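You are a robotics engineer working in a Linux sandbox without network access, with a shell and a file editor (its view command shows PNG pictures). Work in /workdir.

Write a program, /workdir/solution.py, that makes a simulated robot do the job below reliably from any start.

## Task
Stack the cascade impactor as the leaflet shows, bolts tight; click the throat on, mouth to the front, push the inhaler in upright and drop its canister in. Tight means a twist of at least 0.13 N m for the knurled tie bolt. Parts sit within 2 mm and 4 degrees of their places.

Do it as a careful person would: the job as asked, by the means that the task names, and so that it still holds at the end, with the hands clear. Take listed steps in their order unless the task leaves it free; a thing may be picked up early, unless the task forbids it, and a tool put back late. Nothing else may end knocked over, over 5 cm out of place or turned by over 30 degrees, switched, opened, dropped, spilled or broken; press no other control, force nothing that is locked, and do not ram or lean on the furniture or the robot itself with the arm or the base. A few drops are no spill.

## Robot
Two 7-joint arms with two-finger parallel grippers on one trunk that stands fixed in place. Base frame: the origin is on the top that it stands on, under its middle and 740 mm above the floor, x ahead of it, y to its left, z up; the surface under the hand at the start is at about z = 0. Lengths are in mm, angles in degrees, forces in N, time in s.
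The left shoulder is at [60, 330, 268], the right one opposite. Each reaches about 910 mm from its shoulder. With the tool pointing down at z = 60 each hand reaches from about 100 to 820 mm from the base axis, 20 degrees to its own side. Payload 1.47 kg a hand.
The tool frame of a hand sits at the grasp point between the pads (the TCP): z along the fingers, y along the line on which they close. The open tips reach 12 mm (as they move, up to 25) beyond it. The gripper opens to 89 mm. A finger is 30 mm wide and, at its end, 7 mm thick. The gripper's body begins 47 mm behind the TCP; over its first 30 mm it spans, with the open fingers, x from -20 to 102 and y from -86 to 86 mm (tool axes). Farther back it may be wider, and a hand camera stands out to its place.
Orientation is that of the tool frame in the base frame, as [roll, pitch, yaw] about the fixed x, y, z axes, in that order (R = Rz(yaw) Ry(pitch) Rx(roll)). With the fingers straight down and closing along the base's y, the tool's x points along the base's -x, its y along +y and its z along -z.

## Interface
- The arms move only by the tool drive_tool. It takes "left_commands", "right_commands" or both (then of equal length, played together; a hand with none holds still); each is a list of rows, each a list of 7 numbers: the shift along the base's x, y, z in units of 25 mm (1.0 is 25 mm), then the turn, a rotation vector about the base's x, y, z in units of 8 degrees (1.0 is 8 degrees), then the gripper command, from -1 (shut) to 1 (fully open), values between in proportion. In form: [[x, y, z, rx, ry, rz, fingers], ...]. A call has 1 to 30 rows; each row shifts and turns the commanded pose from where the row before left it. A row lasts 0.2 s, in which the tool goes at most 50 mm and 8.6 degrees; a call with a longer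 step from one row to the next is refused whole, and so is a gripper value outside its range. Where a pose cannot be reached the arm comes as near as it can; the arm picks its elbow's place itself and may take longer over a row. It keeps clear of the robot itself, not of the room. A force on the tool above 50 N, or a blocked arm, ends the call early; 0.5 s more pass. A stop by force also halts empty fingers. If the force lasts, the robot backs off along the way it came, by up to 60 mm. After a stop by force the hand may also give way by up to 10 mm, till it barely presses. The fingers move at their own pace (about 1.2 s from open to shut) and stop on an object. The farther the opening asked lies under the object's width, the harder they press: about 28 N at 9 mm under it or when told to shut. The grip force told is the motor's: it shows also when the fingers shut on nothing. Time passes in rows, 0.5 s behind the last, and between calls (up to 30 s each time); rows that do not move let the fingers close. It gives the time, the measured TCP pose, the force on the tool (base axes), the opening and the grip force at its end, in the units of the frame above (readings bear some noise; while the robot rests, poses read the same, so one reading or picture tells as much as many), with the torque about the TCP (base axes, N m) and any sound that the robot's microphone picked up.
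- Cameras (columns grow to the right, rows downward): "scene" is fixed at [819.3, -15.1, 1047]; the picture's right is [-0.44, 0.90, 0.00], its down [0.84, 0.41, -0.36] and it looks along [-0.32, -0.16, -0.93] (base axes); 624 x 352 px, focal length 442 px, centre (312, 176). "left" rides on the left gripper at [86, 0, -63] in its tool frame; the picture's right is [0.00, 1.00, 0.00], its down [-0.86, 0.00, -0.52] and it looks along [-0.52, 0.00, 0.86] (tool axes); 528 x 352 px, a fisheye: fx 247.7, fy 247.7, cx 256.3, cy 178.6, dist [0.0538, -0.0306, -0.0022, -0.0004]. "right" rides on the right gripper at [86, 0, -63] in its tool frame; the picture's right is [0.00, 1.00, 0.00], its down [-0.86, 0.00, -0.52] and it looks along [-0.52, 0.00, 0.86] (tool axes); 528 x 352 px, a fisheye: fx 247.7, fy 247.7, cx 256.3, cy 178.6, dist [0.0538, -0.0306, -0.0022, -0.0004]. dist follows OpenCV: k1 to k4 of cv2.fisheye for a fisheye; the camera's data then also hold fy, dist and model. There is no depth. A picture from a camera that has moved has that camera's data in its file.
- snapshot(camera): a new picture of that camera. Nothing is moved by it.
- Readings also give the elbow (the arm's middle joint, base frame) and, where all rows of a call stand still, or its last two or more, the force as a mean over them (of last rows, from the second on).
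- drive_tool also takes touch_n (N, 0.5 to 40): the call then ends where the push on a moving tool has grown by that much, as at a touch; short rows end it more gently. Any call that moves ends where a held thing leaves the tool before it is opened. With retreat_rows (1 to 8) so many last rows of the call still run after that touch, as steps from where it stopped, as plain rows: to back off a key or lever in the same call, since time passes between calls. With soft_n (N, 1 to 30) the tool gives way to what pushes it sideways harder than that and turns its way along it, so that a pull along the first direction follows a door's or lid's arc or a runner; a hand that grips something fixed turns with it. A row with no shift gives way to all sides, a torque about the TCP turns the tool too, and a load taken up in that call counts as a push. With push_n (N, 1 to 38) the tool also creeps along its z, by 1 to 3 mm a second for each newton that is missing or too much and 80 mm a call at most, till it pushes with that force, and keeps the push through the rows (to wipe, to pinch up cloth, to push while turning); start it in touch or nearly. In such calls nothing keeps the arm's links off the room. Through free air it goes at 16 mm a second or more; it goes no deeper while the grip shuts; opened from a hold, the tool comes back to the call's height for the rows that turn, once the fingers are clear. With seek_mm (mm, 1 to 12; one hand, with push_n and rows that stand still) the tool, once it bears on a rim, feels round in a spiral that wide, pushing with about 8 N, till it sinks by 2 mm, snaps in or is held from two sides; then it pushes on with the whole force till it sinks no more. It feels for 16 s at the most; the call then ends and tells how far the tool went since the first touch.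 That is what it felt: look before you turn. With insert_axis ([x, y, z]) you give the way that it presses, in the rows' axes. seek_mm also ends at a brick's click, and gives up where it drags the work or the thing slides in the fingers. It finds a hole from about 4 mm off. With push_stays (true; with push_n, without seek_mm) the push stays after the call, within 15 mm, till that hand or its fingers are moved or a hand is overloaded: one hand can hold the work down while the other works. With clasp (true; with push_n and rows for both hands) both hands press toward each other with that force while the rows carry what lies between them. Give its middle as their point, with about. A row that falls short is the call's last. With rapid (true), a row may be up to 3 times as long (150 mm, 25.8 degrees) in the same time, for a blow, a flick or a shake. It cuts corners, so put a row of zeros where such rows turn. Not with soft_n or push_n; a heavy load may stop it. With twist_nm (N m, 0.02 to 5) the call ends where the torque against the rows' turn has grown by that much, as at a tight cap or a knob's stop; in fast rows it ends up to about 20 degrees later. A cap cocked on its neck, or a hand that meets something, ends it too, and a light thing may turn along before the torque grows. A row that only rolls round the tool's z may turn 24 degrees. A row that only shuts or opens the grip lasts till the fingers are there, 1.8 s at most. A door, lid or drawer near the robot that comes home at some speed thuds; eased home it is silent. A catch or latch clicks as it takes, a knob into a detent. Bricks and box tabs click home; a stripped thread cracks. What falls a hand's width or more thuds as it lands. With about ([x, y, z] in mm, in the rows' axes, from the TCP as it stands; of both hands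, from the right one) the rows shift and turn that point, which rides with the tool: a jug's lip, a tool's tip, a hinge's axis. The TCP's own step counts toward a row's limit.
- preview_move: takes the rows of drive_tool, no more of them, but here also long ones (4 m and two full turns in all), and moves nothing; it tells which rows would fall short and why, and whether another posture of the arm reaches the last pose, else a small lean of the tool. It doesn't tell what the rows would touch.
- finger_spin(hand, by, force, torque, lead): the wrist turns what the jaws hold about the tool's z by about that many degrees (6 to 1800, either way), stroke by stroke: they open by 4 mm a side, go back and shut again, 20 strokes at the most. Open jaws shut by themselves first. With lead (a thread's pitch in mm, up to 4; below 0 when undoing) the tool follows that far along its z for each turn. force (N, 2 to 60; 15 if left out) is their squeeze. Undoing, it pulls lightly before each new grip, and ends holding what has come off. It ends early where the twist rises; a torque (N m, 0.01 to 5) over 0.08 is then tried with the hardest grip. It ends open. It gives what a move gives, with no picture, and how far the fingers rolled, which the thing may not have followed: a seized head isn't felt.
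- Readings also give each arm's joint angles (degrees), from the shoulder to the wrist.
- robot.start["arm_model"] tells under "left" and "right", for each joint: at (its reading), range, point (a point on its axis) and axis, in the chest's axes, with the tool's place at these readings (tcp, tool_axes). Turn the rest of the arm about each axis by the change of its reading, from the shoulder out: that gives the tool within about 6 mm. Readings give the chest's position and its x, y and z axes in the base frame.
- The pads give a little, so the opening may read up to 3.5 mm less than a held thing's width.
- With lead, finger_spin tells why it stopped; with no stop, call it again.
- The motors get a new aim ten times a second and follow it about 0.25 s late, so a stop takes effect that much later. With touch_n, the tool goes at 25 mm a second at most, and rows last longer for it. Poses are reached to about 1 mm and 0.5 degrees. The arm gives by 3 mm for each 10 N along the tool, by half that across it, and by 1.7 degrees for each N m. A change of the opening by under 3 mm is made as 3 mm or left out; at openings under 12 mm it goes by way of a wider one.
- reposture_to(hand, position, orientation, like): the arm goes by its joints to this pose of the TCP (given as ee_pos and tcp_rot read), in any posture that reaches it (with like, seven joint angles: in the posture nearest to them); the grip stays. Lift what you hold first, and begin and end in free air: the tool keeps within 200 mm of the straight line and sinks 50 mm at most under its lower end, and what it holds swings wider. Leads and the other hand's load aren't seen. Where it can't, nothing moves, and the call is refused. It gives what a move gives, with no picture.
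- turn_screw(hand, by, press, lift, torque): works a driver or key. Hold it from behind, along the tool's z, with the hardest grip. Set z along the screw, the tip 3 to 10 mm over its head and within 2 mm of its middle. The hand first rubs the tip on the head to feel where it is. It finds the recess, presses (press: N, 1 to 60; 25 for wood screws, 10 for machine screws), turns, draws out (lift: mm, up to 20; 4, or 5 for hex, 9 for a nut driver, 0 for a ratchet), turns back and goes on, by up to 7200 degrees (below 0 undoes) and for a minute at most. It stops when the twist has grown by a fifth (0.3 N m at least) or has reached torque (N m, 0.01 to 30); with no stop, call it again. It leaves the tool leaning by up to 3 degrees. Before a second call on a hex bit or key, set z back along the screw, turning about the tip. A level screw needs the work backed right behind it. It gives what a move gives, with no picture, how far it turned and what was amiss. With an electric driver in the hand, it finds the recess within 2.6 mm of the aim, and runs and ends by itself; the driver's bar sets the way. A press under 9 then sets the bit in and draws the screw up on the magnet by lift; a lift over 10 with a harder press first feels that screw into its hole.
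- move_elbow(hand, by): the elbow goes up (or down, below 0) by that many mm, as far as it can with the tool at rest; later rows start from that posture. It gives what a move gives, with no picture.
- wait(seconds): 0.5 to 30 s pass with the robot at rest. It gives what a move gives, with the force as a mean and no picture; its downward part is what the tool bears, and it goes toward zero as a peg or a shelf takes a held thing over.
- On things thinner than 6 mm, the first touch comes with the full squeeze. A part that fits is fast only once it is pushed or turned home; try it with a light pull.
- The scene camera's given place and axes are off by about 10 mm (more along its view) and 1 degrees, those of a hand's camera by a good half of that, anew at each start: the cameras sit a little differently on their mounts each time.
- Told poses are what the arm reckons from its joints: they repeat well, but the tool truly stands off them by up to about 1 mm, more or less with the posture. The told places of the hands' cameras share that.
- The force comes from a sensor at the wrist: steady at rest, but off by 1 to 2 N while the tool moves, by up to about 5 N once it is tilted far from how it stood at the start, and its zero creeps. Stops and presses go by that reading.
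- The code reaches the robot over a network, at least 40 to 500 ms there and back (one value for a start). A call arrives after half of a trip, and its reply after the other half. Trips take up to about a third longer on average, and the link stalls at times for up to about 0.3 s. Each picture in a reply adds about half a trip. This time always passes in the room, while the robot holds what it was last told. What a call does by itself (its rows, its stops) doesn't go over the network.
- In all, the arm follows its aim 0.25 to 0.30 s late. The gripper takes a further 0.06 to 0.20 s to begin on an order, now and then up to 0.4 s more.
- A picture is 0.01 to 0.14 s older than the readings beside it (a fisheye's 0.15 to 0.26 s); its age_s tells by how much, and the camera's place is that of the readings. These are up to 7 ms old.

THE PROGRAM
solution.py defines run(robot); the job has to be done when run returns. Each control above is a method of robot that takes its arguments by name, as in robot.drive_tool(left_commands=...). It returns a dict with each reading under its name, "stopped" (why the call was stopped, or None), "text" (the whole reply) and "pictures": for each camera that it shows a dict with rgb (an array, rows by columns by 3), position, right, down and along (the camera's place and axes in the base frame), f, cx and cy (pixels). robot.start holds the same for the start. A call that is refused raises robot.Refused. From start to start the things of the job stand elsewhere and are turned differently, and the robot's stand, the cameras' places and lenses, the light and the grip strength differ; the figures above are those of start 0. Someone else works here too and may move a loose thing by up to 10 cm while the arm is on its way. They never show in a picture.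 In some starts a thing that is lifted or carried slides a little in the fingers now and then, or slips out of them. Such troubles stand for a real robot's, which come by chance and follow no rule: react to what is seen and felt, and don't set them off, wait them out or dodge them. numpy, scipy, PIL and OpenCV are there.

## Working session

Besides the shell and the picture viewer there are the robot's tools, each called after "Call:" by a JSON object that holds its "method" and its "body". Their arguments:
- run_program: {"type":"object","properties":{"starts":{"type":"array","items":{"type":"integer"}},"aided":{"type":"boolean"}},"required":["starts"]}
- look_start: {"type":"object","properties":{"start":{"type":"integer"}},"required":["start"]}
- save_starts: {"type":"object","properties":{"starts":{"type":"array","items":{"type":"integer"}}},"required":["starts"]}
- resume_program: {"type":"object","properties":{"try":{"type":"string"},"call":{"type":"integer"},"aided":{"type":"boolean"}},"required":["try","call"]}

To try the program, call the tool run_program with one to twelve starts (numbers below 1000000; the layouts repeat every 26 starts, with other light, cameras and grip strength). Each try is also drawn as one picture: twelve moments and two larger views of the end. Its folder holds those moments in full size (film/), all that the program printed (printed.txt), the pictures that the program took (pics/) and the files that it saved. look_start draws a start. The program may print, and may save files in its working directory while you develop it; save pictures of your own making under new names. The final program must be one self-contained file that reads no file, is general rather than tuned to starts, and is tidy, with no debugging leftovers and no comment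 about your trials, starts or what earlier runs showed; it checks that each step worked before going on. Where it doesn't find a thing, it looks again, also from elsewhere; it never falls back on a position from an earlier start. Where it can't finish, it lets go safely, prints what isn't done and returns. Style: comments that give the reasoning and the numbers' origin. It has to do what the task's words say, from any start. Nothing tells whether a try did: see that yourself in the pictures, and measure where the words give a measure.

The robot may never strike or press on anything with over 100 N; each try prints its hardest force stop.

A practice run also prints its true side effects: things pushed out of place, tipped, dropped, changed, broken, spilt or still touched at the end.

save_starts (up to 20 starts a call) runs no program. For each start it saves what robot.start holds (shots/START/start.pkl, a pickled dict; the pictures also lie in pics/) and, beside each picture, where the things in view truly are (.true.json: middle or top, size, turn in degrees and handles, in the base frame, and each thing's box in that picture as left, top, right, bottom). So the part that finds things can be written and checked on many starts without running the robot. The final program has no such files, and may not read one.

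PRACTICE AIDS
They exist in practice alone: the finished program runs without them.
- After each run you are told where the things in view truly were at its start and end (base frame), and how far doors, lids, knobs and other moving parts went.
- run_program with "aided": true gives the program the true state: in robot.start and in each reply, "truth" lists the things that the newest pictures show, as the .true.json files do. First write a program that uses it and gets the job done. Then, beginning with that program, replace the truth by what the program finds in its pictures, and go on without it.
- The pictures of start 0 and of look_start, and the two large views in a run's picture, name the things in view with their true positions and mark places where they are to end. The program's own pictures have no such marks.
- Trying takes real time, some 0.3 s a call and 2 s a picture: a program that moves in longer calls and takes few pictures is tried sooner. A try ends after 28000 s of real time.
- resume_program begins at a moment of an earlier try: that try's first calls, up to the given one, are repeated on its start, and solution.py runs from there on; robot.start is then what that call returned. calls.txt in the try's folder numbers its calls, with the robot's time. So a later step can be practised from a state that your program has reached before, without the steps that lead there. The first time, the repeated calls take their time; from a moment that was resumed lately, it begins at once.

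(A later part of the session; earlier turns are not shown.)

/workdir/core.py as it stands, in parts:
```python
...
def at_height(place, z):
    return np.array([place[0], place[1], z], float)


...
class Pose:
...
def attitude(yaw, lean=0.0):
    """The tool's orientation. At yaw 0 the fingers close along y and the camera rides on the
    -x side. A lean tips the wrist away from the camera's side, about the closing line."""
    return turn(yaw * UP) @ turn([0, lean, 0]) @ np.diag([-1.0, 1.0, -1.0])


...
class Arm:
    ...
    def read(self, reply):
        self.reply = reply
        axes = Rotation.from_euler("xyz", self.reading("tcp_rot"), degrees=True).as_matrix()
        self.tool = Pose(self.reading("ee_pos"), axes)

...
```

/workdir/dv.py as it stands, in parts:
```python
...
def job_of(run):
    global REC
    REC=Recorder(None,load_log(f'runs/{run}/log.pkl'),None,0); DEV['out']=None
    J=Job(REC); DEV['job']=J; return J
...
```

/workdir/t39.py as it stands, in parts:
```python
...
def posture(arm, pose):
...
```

```bash
cd /workdir; cat > t40.py <<'E'
exec(open('t39.py').read().split("\nif __name__")[0])
J=job_of('035_start107'); arm=J.arms[0]
for z in (25,170):
 for d in (350,450,550,650):
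  for lean in (-40,-30,40,50,60,70):
    place=at_height(arm.shoulder+[d,0,0],z)
    print(z,d,lean,' | '.join('%3.0f %3.0f %4.0f'%tuple(np.array(posture(arm,Pose(place,attitude(180+r,lean))))[[0,2,3]]) for r in (0,30,45,60,75,90,120,150)))
E
python3 t40.py
```

```text
25 350 -40 450  75   -0 | 435  72   12 | 416  68   18 | 392  64   22 | 363  58   26 | 332  52   29 | 274  39   31 | 247  27   25
25 350 -30 408  63   -0 | 395  60   14 | 380  57   20 | 360  53   27 | 337  48   32 | 313  42   37 | 271  29   45 | 272  15   48
25 350 40 250  20 -180 | 247  27  155 | 255  33  150 | 274  39  149 | 301  46  149 | 332  52  151 | 392  64  158 | 435  72  168
25 350 50 211  38 -180 | 228  41  166 | 250  45  162 | 280  50  159 | 315  56  157 | 353  62  157 | 423  74  160 | 473  84  169
25 350 60 182  58 -180 | 218  57  175 | 252  58  170 | 291  61  166 | 333  65  163 | 376  71  161 | 454  84  162 | 509  95  169
25 350 70 168  82  180 | 222  72 -177 | 264  70  178 | 308  71  172 | 354  75  168 | 400  80  165 | 483  94  163 | 542 106  169
25 450 -40 550  88   -0 | 533  83   16 | 512  78   23 | 485  71   29 | 454  63   33 | 420  55   37 | 360  39   40 | 339  23   35
25 450 -30 508  73   -0 | 494  70   17 | 477  65   25 | 456  60   32 | 431  53   39 | 404  46   45 | 359  30   55 | 362  14   69
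25 450 40 350  14 -180 | 339  23  145 | 344  31  141 | 360  39  140 | 387  47  141 | 420  55  143 | 485  71  151 | 533  83  164
25 450 50 311  31 -180 | 319  36  159 | 336  42  153 | 363  49  150 | 398  57  148 | 438  65  149 | 515  82  153 | 570  96  164
25 450 60 280  49 -180 | 304  51  168 | 333  54  162 | 369  59  158 | 411  66  154 | 457  74  153 | 543  92  154 | 605 110  163
25 450 70 259  68 -180 | 298  66  175 | 336  67  169 | 380  70  163 | 428  76  159 | 477  84  155 | 569 103  154 | 636 126  161
25 550 -40 650 117   -0 | 631 101   21 | 609  92   29 | 580  82   36 | 546  71   42 | 510  61   46 | 446  40   52 | 427  20   53
25 550 -30 608  89   -0 | 593  84   20 | 575  78   30 | 552  70   38 | 525  62   46 | 496  53   53 | 445  34   66 | 438  15   90
25 550 40 450   5 -180 | 427  20  127 | 428  30  127 | 446  40  128 | 475  50  131 | 510  61  134 | 580  82  144 | 631 101  159
25 550 50 411  22 -180 | 409  31  149 | 422  39  142 | 447  49  139 | 483  59  138 | 524  70  139 | 607  94  144 | 668 121  156
25 550 60 378  39 -180 | 393  44  160 | 417  50  153 | 451  58  147 | 493  68  144 | 540  79  142 | 632 107  142 | 702 128  155
25 550 70 355  57 -180 | 384  59  167 | 416  62  160 | 458  68  153 | 506  77  148 | 557  88  145 | 655 122  135 | 732 136  154
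25 650 -40 750 117   -0 | 730 113   25 | 706 109   37 | 674 103   48 | 638  87   54 | 600  70   57 | 532  44   65 | 508  20   76
25 650 -30 708 108   -0 | 692 105   25 | 673 101   38 | 648  94   49 | 620  76   55 | 590  63   63 | 534  40   79 | 502  18  103
25 650 40 550   7   -0 | 508  20  104 | 510  31  112 | 532  44  115 | 563  56  119 | 600  70  123 | 674 103  132 | 730 113  155
25 650 50 510  10 -180 | 496  27  133 | 506  38  128 | 532  50  127 | 569  63  126 | 612  78  126 | 700 109  133 | 767 121  155
25 650 60 477  28 -180 | 482  38  149 | 501  47  141 | 534  58  135 | 577  71  132 | 625  86  128 | 725 115  133 | 800 129  154
25 650 70 453  45 -180 | 472  51  158 | 500  58  149 | 539  67  142 | 587  79  136 | 639  95  127 | 748 121  132 | 830 136  152
170 350 -40 472  95   -0 | 455  92   17 | 436  88   24 | 409  83   32 | 377  77   39 | 341  70   47 | 264  53   65 | 199  24   93
170 350 -30 436  85   -0 | 422  82   18 | 406  79   27 | 385  75   36 | 359  70   46 | 330  64   55 | 268  48   79 | 214  27  116
170 350 40 286  12    0 | 199  24   87 | 228  40  103 | 264  53  115 | 303  62  125 | 341  70  133 | 409  83  148 | 455  92  163
170 350 50 241   0   -0 | 190  28  112 | 220  47  120 | 263  60  128 | 308  69  134 | 353  78  140 | 432  91  151 | 485 102  164
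170 350 60 197  13 -180 | 178  39  130 | 215  57  134 | 264  68  138 | 316  77  142 | 366  85  146 | 453  99  153 | 512 111  165
170 350 70 155  28 -180 | 167  54  144 | 213  68  146 | 269  77  148 | 325  85  149 | 379  92  150 | 472 107  155 | 536 120  165
170 450 -40 568 105   -0 | 550 100   20 | 528  94   29 | 499  87   37 | 465  79   44 | 427  70   51 | 351  49   66 | 303  21   86
170 450 -30 530  92   -0 | 516  88   20 | 498  84   30 | 475  78   40 | 448  71   49 | 418  63   59 | 357  45   80 | 308  23  112
170 450 40 377  11   -0 | 303  21   94 | 320  36  105 | 351  49  114 | 388  60  121 | 427  70  129 | 499  87  143 | 550 100  160
170 450 50 332   3 -180 | 296  26  120 | 313  42  122 | 348  55  126 | 392  67  130 | 437  77  135 | 521  96  145 | 580 112  160
170 450 60 289  19 -180 | 281  37  138 | 305  51  135 | 347  63  136 | 397  74  137 | 448  85  140 | 541 105  146 | 608 124  159
170 450 70 251  36 -180 | 265  51  150 | 300  62  146 | 349  72  144 | 403  82  143 | 459  92  143 | 559 113  147 | 631 136  156
170 550 -40 665 129   -0 | 645 120   26 | 622 107   35 | 591  96   43 | 555  85   50 | 516  73   57 | 440  49   72 | 394  22   91
170 550 -30 627 108   -0 | 611 101   24 | 592  94   34 | 568  86   45 | 540  77   54 | 509  67   64 | 447  47   85 | 399  25  115
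170 550 40 471  15   -0 | 394  22   89 | 410  36  100 | 440  49  108 | 476  61  116 | 516  73  123 | 591  96  137 | 645 120  154
170 550 50 427   0 -180 | 389  25  116 | 402  40  117 | 435  54  120 | 478  67  124 | 524  80  128 | 612 106  137 | 676 133  151
170 550 60 385  16 -180 | 375  34  135 | 395  48  131 | 433  61  130 | 481  74  130 | 533  87  132 | 630 116  135 | 703 139  149
170 550 70 349  34 -180 | 359  47  148 | 388  58  141 | 432  69  138 | 485  81  136 | 541  94  135 | 645 127  129 | 726 146  146
170 650 -40 763 128   -0 | 742 124   28 | 717 119   42 | 684 113   54 | 646 101   63 | 606  82   66 | 529  52   80 | 478  24  100
170 650 -30 724 120   -0 | 708 116   28 | 688 113   41 | 662 108   54 | 633  91   62 | 601  77   71 | 539  52   92 | 491  30  122
170 650 40 567  25    0 | 478  24   80 | 498  38   92 | 529  52  100 | 566  67  107 | 606  82  114 | 684 113  126 | 742 124  152
170 650 50 523   7   -0 | 475  25  104 | 490  40  108 | 523  55  112 | 565  71  115 | 612  87  117 | 704 118  126 | 774 131  150
170 650 60 483  10 -180 | 465  31  127 | 482  46  123 | 519  61  121 | 566  76  121 | 618  93  119 | 722 123  124 | 801 138  148
170 650 70 448  27 -180 | 452  42  142 | 476  54  134 | 517  68  129 | 569  82  126 | 625  99  121 | 738 128  123 | 824 144  145
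```

```bash
cd /workdir; ls; wc -l src/*; cat build.sh
```

```text
build.sh
core.py
dev.py
dv.py
exp1.py
exp2.py
exp3.py
fitdev.py
harvest.py
lg.py
lib0.py
m1.py
m2.py
m3.py
m4.py
m5.py
main.py
pics
pv.py
replay.py
rp.py
runs
shots
solution.py
src
st.py
start0
t1.py
t10.py
t11.py
t12.py
t13.py
t14.py
t15.py
t16.py
t17.py
t18.py
t19.py
t2.py
t20.py
t21.py
t22.py
t23.py
t24.py
t25.py
t26.py
t27.py
t28.py
t29.py
t3.py
t30.py
t31.py
t32.py
t33.py
t34.py
t35.py
t36.py
t37.py
t38.py
t39.py
t4.py
t40.py
t5.py
t6.py
t7.py
t8.py
t9.py
v
v1.pkl
v2.pkl
v3.pkl
v5.pkl
vt.py
xb.sh
  156 src/a_geometry.py
  242 src/b_shapes.py
  153 src/c_view.py
  179 src/d_find.py
  153 src/e_arm.py
  146 src/f_parts.py
  187 src/g_bench.py
  301 src/h_handling.py
  245 src/i_job.py
 1762 total
#!/bin/bash
# build.sh [RUN N]: core.py (with dev lines), solution.py (dev harness, resuming at the step that begins at call N); build.sh final: the clean program
cd /workdir; cat src/[a-y]_*.py > core.py
if [ "$1" = final ]; then grep -v '#DEV' core.py > solution.py; else cat core.py dev.py > solution.py; [ -n "$1" ] && sed -i "s|^RESUME = None|RESUME = ('/workdir/runs/$1', $2)|" solution.py; fi; true
```

```bash
cd /workdir; cat src/a_* src/b_* src/c_*
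```

```text
import colorsys
import contextlib
import functools
import itertools
import math
from typing import NamedTuple

import cv2
import numpy as np
from scipy.ndimage import maximum_filter1d
from scipy.spatial.transform import Rotation

UP = np.array([0.0, 0.0, 1.0])


class Trouble(Exception):
    """A step did not work, and trying again has not helped."""


class Lost(Exception):
    """The part has left the fingers."""


class Slid(Exception):
    """How the part lies in the fingers is no longer known well enough."""


# ---------------------------------------------------------------------------
# Geometry (mm and degrees, in the base frame unless said otherwise)
# ---------------------------------------------------------------------------

def turn(vector):
    """The rotation matrix of a rotation vector."""
    return Rotation.from_rotvec(np.radians(vector)).as_matrix()


def turn_between(before, after):
    """The rotation vector that takes one orientation to another."""
    return np.degrees(Rotation.from_matrix(after @ before.T).as_rotvec())


def heading(yaw):
    return np.array([math.cos(math.radians(yaw)), math.sin(math.radians(yaw)), 0.0])


def bearing(vector):
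    return math.degrees(math.atan2(vector[1], vector[0]))


def wrap(angle, period=360):
    return (angle + period / 2) % period - period / 2


def length(vector):
    return float(np.linalg.norm(vector))


def apart(a, b):
    """The distance of two places as seen from above."""
    return math.hypot(a[0] - b[0], a[1] - b[1])


def at_height(place, z):
    return np.array([place[0], place[1], z], float)


def lattice(box, spacing):
    """Points spread through a box that is given by its three spans."""
    lines = [np.linspace(a, b, 1 + math.ceil(abs(b - a) / spacing)) for a, b in box]
    return np.stack(np.meshgrid(*lines), -1).reshape(-1, 3)


class Pose:
    def __init__(self, place, axes):
        self.place, self.axes = np.array(place, float), np.array(axes, float)

    @property
    def yaw(self):
        return bearing(self.axes[:, 1]) - 90

    @property
    def tilt(self):
        return math.degrees(math.acos(np.clip(self.axes[2, 2], -1, 1)))

    def point(self, own):
        """Points of this pose's own frame, in the base frame."""
        return self.place + np.asarray(own, float) @ self.axes.T

    def own(self, point):
        return (point - self.place) @ self.axes

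    def shifted(self, way):
        return Pose(self.place + way, self.axes)

    def __matmul__(self, inner):
        """A pose that is given in this one's frame, in the base frame."""
        return Pose(self.point(inner.place), self.axes @ inner.axes)

    @property
    def inverse(self):
        return Pose(self.own(np.zeros(3)), self.axes.T)

    def put(self, pose):
        self.place, self.axes = pose.place.copy(), pose.axes.copy()


def upright(place, yaw=0.0):
    return Pose(place, turn(yaw * UP))


# ---------------------------------------------------------------------------
# The gripper
# ---------------------------------------------------------------------------

FULL_OPENING = 88.8
# The camera's side of the hand stands out, so it leans much farther the other way.
LEAST_LEAN, MOST_LEAN = -40, 70


def attitude(yaw, lean=0.0):
    """The tool's orientation. At yaw 0 the fingers close along y and the camera rides on the
    -x side. A lean tips the wrist away from the camera's side, about the closing line."""
    return turn(yaw * UP) @ turn([0, lean, 0]) @ np.diag([-1.0, 1.0, -1.0])


def lean_of(axes):
    return math.degrees(math.atan2(axes[2, 0], -axes[2, 2]))


def tip_reach(opening):
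    """How far the fingertips stand beyond the TCP: the fingers swing on an arc (measured)."""
    return float(np.interp(opening, [0, 10, 20, 28, 36, 54, 70, 89],
                           [24.4, 25.0, 25.2, 25.1, 24.4, 22.1, 18.7, 12.3]))


def finger_boxes(opening):
    """The blade, rib, knuckle and link of each finger, as spans along the tool's axes."""
    tip, inner = tip_reach(opening), opening / 2
    boxes = []
    for side in (-1, 1):
        boxes += [((-15, 15), (side * inner, side * (inner + 8)), (tip - 40, tip + 1)),
                  ((-9, 9), (side * inner, side * (inner + 16)), (tip - 40, tip - 8)),
                  ((-17, 17), (side * inner, side * (inner + 22)), (-50, tip - 31)),
                  ((-17, 17), (side * inner, side * 78), (-77, tip - 52))]
    return boxes


@functools.cache
def hand_hull(opening):
    """Points that fill the hand, in the tool's frame; its back was measured in scene pictures."""
    front = [((-20, 20), (-60, 60), (-77, -47)), ((20, 102), (-20, 20), (-90, -47))]  # and camera
    back = [((-42, 42), (-60, 60), (-150, -77)), ((-48, 48), (-70, 70), (-210, -150))]
    wrist = ((-95, 95), (-95, 95), (-290, -210))
    return np.vstack([lattice(box, 10) for box in finger_boxes(opening)] + [lattice(wrist, 32)]
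                     + [lattice(box, 15) for box in front] + [lattice(box, 22) for box in back])


# ---------------------------------------------------------------------------
# Shapes: the edges that a camera sees of a thing, and the solids that hide edges
# ---------------------------------------------------------------------------

class Shape:
    """In the thing's own frame: z up from its foot, x to its front."""

    def __init__(self, edges=(), walls=(), rods=(), blocks=()):
        self.edges = np.reshape(edges, (-1, 9))    # a point on an edge, its direction, its rounding
        self.walls = np.reshape(walls, (-1, 4))    # y, z0, z1, r: outlines of upright cylinders
        self.rods = np.reshape(rods, (-1, 5))      # y, z0, z1, r0, r1: solid frustums
        self.blocks = np.reshape(blocks, (-1, 6))  # x0, x1, y0, y1, z0, z1: solid boxes

    def __add__(self, other):
        return Shape(np.vstack([self.edges, other.edges]), np.vstack([self.walls, other.walls]),
                     np.vstack([self.rods, other.rods]), np.vstack([self.blocks, other.blocks]))

    def moved(self, y=0.0, z=0.0):
        return Shape(self.edges + [0, y, z, *np.zeros(6)], self.walls + [y, z, z, 0],
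                     self.rods + [y, z, z, 0, 0], self.blocks + [0, 0, y, y, z, z])

    def on_both_sides(self, y):
        return self.moved(y) + self.moved(-y)

    def hides(self, points, eye):
        """Which points have one of the solids between them and the eye."""
        rays = eye - points
        rays /= np.linalg.norm(rays, axis=1, keepdims=True)
        steps = np.r_[0.4, 1:12, 12:150:2.5]
        x, y, z = (points[:, None] + rays[:, None] * steps[:, None]).T
        inside = np.zeros(x.shape, bool)
        skin = 0.25  # an edge is not hidden by the solid that it lies on
        for middle, z0, z1, r0, r1 in self.rods:
            radius = r0 + (r1 - r0) * (z - z0) / (z1 - z0) - skin
            inside |= (z > z0) & (z < z1 - skin) & (x * x + (y - middle) ** 2 < radius ** 2)
        for x0, x1, y0, y1, z0, z1 in self.blocks:
            inside |= ((x > x0 + skin) & (x < x1 - skin) & (y > y0 + skin) & (y < y1 - skin)
                       & (z > z0) & (z < z1 - skin))
        return inside.any(axis=0)

    @property
    def top(self):
        return max([*self.rods[:, 2], *self.blocks[:, 5]])

    @property
    def body(self):
        return Shape(rods=self.rods, blocks=self.blocks)

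    def solids(self):
        """The corners of each solid."""
        circle = np.array([heading(angle) for angle in range(0, 360, 15)])
        return ([np.vstack([r0 * circle + [0, y, z0], r1 * circle + [0, y, z1]])
                 for y, z0, z1, r0, r1 in self.rods]
                + [np.array([*itertools.product(*box.reshape(3, 2))]) for box in self.blocks])

    def corners(self):
        return np.vstack(self.solids)

    def middle(self):
        return (self.corners.min(axis=0) + self.corners.max(axis=0)) / 2

    @property
    def radius(self):
        return np.linalg.norm(self.corners - self.middle, axis=1).max()

    def seen_from(self, eye, sharp=False):
        """The edges that are in plain sight from there; if sharp, all rounded ones among them."""
        edges = [self.edges]
        for y, z0, z1, r in self.walls:
            way = eye - [0, y, 0]
            spread = math.degrees(math.acos(r / max(r, apart(way, (0, 0)))))
            for side in (-spread, spread):
                foot = [0, y, 0] + r * heading(bearing(way) + side)
                edges.append(line(foot + z0 * UP, foot + z1 * UP).edges)
        points, directions, roundings = np.hsplit(np.vstack(edges), 3)
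        if sharp:
            return points - 0.3 * roundings, directions
        # A rounded edge shows only as an outline, where the line of sight grazes it.
        radii = np.linalg.norm(roundings, axis=1) / math.sqrt(2)
        across = np.cross(directions, eye - points)
        across /= np.linalg.norm(across, axis=1, keepdims=True)
        bulges = np.sum(across * roundings, axis=1)
        shown = (np.abs(bulges) >= 0.9 * radii) & ~self.hides(points, eye)
        points = points - roundings + across * np.copysign(radii, bulges)[:, None]
        return points[shown], directions[shown]


def line(start, end, spacing=3.0):
    start, way = np.array(start, float), np.subtract(end, start)
    shares = np.linspace(0.1, 0.9, max(3, round(length(way) / spacing)))
    return Shape([[*(start + share * way), *(way / length(way)), 0, 0, 0] for share in shares])


def outline(corners, spacing=3.0):
    return sum((line(a, b, spacing) for a, b in zip(corners, corners[1:] + corners[:1])), Shape())


def ring(r, z):
    angles = np.linspace(0, 360, max(16, round(1.8 * r)), endpoint=False)
    return Shape([[*(r * heading(a) + z * UP), *heading(a + 90), 0, 0, 0] for a in angles])


def rod(r, z0, z1, top_r=None):
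    return Shape(rods=[0, z0, z1, r, top_r or r])


def post(r, z0, z1):
    """A rod whose sides show against what lies behind it."""
    return rod(r, z0, z1) + Shape(walls=[0, z0, z1, r])


def rectangle(x0, x1, half, z, spacing=3.0):
    return outline([(x0, -half, z), (x1, -half, z), (x1, half, z), (x0, half, z)], spacing)


def block(x0, x1, half, z0, z1):
    return Shape(blocks=[x0, x1, -half, half, z0, z1])


def cuboid(x0, x1, half, z0, z1, radius):
    """A box with rounded edges. A rounding leads from the middle of the curve to the corner."""
    uprights = (line((x, y, z0), (x, y, z1), 2) for x in (x0, x1) for y in (-half, half))
    shape = sum(uprights, block(x0, x1, half, z0, z1) + rectangle(x0, x1, half, z0, 2)
                + rectangle(x0, x1, half, z1, 2))
    points, directions, roundings = np.hsplit(shape.edges, 3)
    roundings += radius * np.sign(points - [(x0 + x1) / 2, 0, (z0 + z1) / 2]) * (directions == 0)
    return shape


def slab(depth, width, top, spacing):
    """A dark plate lying on the table."""
    sides = (-depth / 2, depth / 2, width / 2)
    return block(*sides, -1, top) + rectangle(*sides, top, spacing) + rectangle(*sides, 0, spacing)


# The sizes below were measured on the parts, in calibrated close views and with the gripper.
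BOARD_TOP = 8.0
POST_Y = 43.0      # the two posts of the base, and the cone's ears over them
FIRST_LEVEL = 20.0  # the ring on the base, where the stack begins
STAGE_RISE = 18.0  # what each stage adds to the stack

BOARD = slab(248, 253, BOARD_TOP, 10)  # one is 248 mm wide, the other 258
BASE = (slab(90, 130, 14, 5) + rectangle(30.3, 42.8, 25.5, 14)  # the plate and its yellow label
        + ring(27.2, 19.6) + rod(27, 0, FIRST_LEVEL)
        + (ring(8, 52) + post(8, 14, 52)).on_both_sides(POST_Y))
FILTER = ring(16.9, 11.2) + ring(18, 0) + rod(18, 0, 11)
CUP = ring(18.2, 12) + ring(18, 0) + rod(18, 0, 12)
STAGE = (ring(27.1, 3.3) + ring(27.1, 17.8) + rod(27, 0, 18)  # the coloured band
         + ring(22.8, 18) + ring(22.8, 21.3) + rod(22.8, 0, 21.3))  # the spigot
EARS = sum((line((x, y * 26, z), (x, y * 50, z)) for x in (-11.5, 11.5) for y in (-1, 1)
            for z in (6, 14)), block(-11.5, 11.5, 54.6, 6, 14))
CONE = (ring(27.2, 0) + ring(27.2, 14) + rod(27, 0, 14) + rod(27, 13.7, 22.5, 15)
        + ring(15, 22.5) + post(15, 22.5, 36.4) + ring(15, 36.4) + ring(11.2, 36.4)  # the neck
        + EARS + line((-7, 0, 14), (7, 0, 14)).on_both_sides(54.6)
        + ring(4.5, 14).on_both_sides(POST_Y))
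BOLT_HEAD = ring(10.6, 120.2) + ring(10.6, 106) + post(10.6, 106, 120.2)
BOLT = BOLT_HEAD + post(2.7, 0, 100)
SLEEVE = ring(7.3, 57) + post(7.3, 0, 57)  # what a bolt stands in on its board
THROAT = (cuboid(-14.9, 17.3, 15, 17, 52.2, 1.7) + rod(9, 4, 17)
          + cuboid(17.3, 36.1, 16.2, 21.9, 49.8, 3.8))  # the mouth
SOCKET = rod(13.5, 0, 17)  # what the throat stands in on its board
MOUTHPIECE = cuboid(-30.2, 0, 10.6, 4.7, 20.2, 3.2) + outline(  # and its black opening
    [(-30.2, -7.9, 6.8), (-30.2, 7.9, 6.8), (-30.2, 7.9, 16.6), (-30.2, -7.9, 16.6)], 2)
INHALER = ring(14.5, 0) + post(14.5, 0, 56.2) + ring(14.5, 56.2) + ring(12.4, 56.2) + MOUTHPIECE
CANISTER = (ring(10.2, 0) + rod(10.2, 0, 8) + post(11.7, 8, 54.2) + ring(11.7, 54.2)
            + ring(11.7, 42.6))  # the label's blue band
LEAFLET = sum((block(-200, -step, 212, 0, 1.73 * (step + 14)) for step in range(0, 154, 14)),
              Shape())  # it leans back from its foot, at 60 degrees
TRUNK = rod(56, 0, 40) + rod(45, 0, 130) + rod(22, 0, 900)  # the robot's own


class Thing(Pose):
    """A shape at a pose."""

    def __init__(self, shape, pose):
        super().__init__(pose.place, pose.axes)
        self.shape = shape

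    @property
    def middle(self):
        return self.point(self.shape.middle)

    @property
    def corners(self):
        return self.point(self.shape.corners)

    @property
    def top(self):
        return self.corners[:, 2].max()

    def edges_for(self, view, screens=()):
        """The points and directions of the edges that this view should show."""
        points, directions = self.shape.seen_from(self.own(view.eye))
        points, directions = self.point(points), directions @ self.axes.T
        shown = view.shows(points)
        for screen in screens:
            shown[shown] = ~screen.shape.hides(screen.own(points[shown]), screen.own(view.eye))
        return points[shown], directions[shown]


class Relief:
    """How high some things stand over each square millimetre round the robot."""

    HALF = 1200

    def __init__(self, things):
        solids = [thing.point(corners) for thing in things for corners in thing.shape.solids]
        self.outlines = sorted(((corners[:, 2].max(), cv2.convexHull(self.cells(corners)))
                                for corners in solids), key=lambda outline: outline[0])
        self.maps = {}

    def cells(self, points):
        return np.int32(points[..., :2] + self.HALF + 0.5)

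    def heights(self, points, margin=0):
        """The greatest height within that margin of each point."""
        if margin not in self.maps:
            self.maps[margin] = np.zeros((2 * self.HALF, 2 * self.HALF), np.float32)
            for top, corners in self.outlines:
                cv2.fillConvexPoly(self.maps[margin], corners, top)
                cv2.polylines(self.maps[margin], [corners], True, top, 2 * margin + 1)
        cells = self.cells(points)
        return self.maps[margin][cells[..., 1], cells[..., 0]]

    def headroom(self, points, margin=0):
        """How far the points could come straight down."""
        return float(np.min(points[:, 2] - self.heights(points, margin)))

    def crowding(self, points):
        """A cost for points that come down close by things, and a great one for each that hits."""
        cost = 0
        for margin, toll in ((7, 2), (5, 7), (3, 16), (1, 39)):
            points = points[points[:, 2] < self.heights(points, margin) + 1]
            if not len(points):
                return cost
            cost += toll
        return cost + 150 * np.sum(points[:, 2] < self.heights(points) + 1)


# ---------------------------------------------------------------------------
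# Pictures, and fitting shapes to them
# ---------------------------------------------------------------------------

class View:
    """A picture with its camera. The views of a hand share that hand's mount correction:
    a shift and a turn in the camera's own axes."""

    def __init__(self, picture, mount=None):
        self.rgb = picture["rgb"].astype(np.float32)
        self.tone = np.sqrt(self.rgb + 4)  # evens out the grain between dark and bright
        smooth = cv2.blur(self.tone, (1, 3))
        self.grain = np.median(np.linalg.norm(np.diff(smooth, axis=1), axis=2))
        self.told_eye = np.array(picture["position"], float)
        self.told_axes = np.array([picture[key] for key in ("right", "down", "along")], float)
        self.focal = np.array([picture["f"], picture.get("fy", picture["f"])])
        self.centre = np.array([picture["cx"], picture["cy"]])
        self.dist = picture.get("dist")
        self.mount = np.zeros(6) if mount is None else mount
        self.clear = np.zeros(self.rgb.shape[:2], np.uint8)
        self.clear[4:-4, 4:-4] = 1

    @property
    def eye(self):
        return self.told_eye + self.mount[:3] @ self.told_axes

    @property
    def axes(self):
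        return turn(self.mount[3:]).T @ self.told_axes

    def lens(self, rays):
        """Pixels of rays that are given in the camera's axes."""
        if self.dist is None:
            scale = 1 / np.maximum(rays[..., 2], 1e-6)
        else:
            off = np.maximum(np.hypot(rays[..., 0], rays[..., 1]), 1e-9)
            angle = np.minimum(np.arctan2(off, rays[..., 2]), 1.5)
            scale = angle * np.polyval([*self.dist[::-1], 1], angle * angle) / off
        return self.centre + self.focal * rays[..., :2] * scale[..., None]

    def pixels(self, points):
        return self.lens((points - self.eye) @ self.axes.T)

    def mask_gripper(self, tool, opening):
        """Leaves out the lens's dark rim and what the fingers cover."""
        rows, columns = np.indices(self.clear.shape)
        self.clear[np.hypot(columns - self.centre[0], rows - self.centre[1]) > 250] = 0
        for box in finger_boxes(opening):
            pixels = self.pixels(tool.point(lattice(box, 15)))
            cv2.fillConvexPoly(self.clear, cv2.convexHull(np.int32(pixels)), 0)

    def sample(self, image, pixels, method=cv2.INTER_LINEAR):
        grid = np.float32(pixels if pixels.ndim == 3 else pixels[None])
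        if not grid.size:
            return np.zeros(pixels.shape[:-1] + image.shape[2:], image.dtype)
        values = cv2.remap(image, grid, None, method)
        return values if pixels.ndim == 3 else values[0]

    def shows(self, points):
        return self.sample(self.clear, self.pixels(points), cv2.INTER_NEAREST) > 0

    def colours(self, points):
        """The colours at those of the points that are in the picture."""
        return self.sample(self.rgb, self.pixels(points[self.shows(points)]))

    def edge_offsets(self, pixels, normals, reach):
        """How far along each normal the likeliest edge lies, in pixels; NaN where none does."""
        steps = np.arange(-reach - 1.5, reach + 1.6, 0.25)
        across = pixels[:, None] + normals[:, None] * steps[:, None]
        along = (normals[:, ::-1] * [-1, 1])[:, None]
        profile = sum(self.sample(self.tone, across + k * along, cv2.INTER_CUBIC)
                      for k in (-1, 0, 1)) / 3
        slope = np.linalg.norm(profile[:, 4:] - profile[:, :-4], axis=2)
        before, here, after, steps = slope[:, :-2], slope[:, 1:-1], slope[:, 2:], steps[3:-3]
        peak = (here >= before) & (here > after) & (here > 0.1 + 2.5 * self.grain)
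        merit = peak * np.sqrt(here) * np.exp(-(steps / reach) ** 2)
        best = np.arange(len(pixels)), merit.argmax(axis=1)
        bend = np.minimum(before[best] - 2 * here[best] + after[best], -1e-6)
        offsets = steps[best[1]] + 0.125 * (before[best] - after[best]) / bend
        return np.where(merit[best] > 0, offsets, np.nan)

    def misses(self, thing, reach, screens=()):
        """For each shown edge point of a thing: the point, how far the picture's edge lies from
        it in pixels, and by how many pixels it would go that way per mm of motion."""
        points, directions = thing.edges_for(self, screens)
        pixels = self.pixels(points)
        motion = np.stack([self.pixels(points + 0.1 * axis) - pixels for axis in np.eye(3)], 2) * 10
        along = np.einsum("npk,nk->np", motion, directions)
        normals = along[:, ::-1] * [-1, 1] / (np.linalg.norm(along, axis=1, keepdims=True) + 1e-9)
        # The shapes are good to half a millimetre; from close by, that counts as one pixel.
        unit = max(1, 0.5 * self.focal[0] / length(thing.point(thing.shape.top * UP) - self.eye))
        return (points, self.edge_offsets(pixels, normals, reach * unit) / unit,
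                np.einsum("npk,np->nk", motion, normals) / unit)


# Freedoms of a fit: rows of a shift (mm) and a turn (degrees) about the thing's place.
SLIDE = np.eye(6)[[0, 1]]
SLIDE_AND_TURN = np.eye(6)[[0, 1, 5]]
SHIFT = np.eye(6)[[0, 1, 2]]
FREE = np.eye(6)
MOUNT_DOUBT = np.array([6, 6, 6, 0.6, 0.6, 0.6])  # how far a hand's camera sits off its told place


def fit(views, thing, freedoms, reaches=(6, 4, 2, 1.5), screens=()):
    """Moves a thing till its edges lie on the pictures' edges. Returns how well they then do."""
    fit_together([(views, thing)], freedoms, reaches, screens)
    return agreement(views, thing, screens)


def fit_together(scenes, freedoms, reaches, screens=(), mount=None):
    """Fits several things, each to its own views; a mount, if given, is corrected along with
    them. Each round looks for edges within the next reach (pixels) and solves with weights that
    let stray edges count for little."""
    starts = 6 + len(freedoms) * np.arange(len(scenes) + 1)
    for reach in reaches:
        rows, wanted = [], []
        if mount is not None:  # what the pictures leave open stays as the robot tells it
            rows.append(np.eye(6, starts[-1]) * reach / MOUNT_DOUBT[:, None])
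            wanted.append(-mount * reach / MOUNT_DOUBT)
        for (views, thing), start in zip(scenes, starts):
            for view in views:
                points, offsets, pull = view.misses(thing, reach, screens)
                row = np.zeros((len(points), starts[-1]))
                twist = np.radians(np.cross(points - thing.place, pull))
                row[:, start:start + len(freedoms)] = np.hstack([pull, twist]) @ freedoms.T
                if mount is not None:
                    row[:, :3] = -pull @ view.axes.T
                    row[:, 3:6] = -np.radians(np.cross(points - view.eye, pull)) @ view.axes.T
                rows.append(row[np.isfinite(offsets)])
                wanted.append(offsets[np.isfinite(offsets)])
        rows, wanted, step = np.vstack(rows), np.concatenate(wanted), np.zeros(starts[-1])
        for _ in range(12):
            weighted = rows.T / (1 + ((wanted - rows @ step) / (0.25 * reach)) ** 2)
            step = np.linalg.solve(weighted @ rows + 0.1 * np.eye(len(step)), weighted @ wanted)
        if mount is not None:
            mount += step[:6]
        for (_, thing), start in zip(scenes, starts):
            motion = step[start:start + len(freedoms)] @ freedoms
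            thing.place = thing.place + motion[:3]
            thing.axes = turn(motion[3:]) @ thing.axes


def borne_out(views, thing, screens=()):
    """For each shown edge point of a thing, whether its picture has an edge within a pixel."""
    return np.abs(np.concatenate([view.misses(thing, 1.5, screens)[1] for view in views])) < 1


def agreement(views, thing, screens=()):
    """The share of a thing's edges that the pictures bear out."""
    borne = borne_out(views, thing, screens)
    return borne.sum() / max(len(borne), 12)
```

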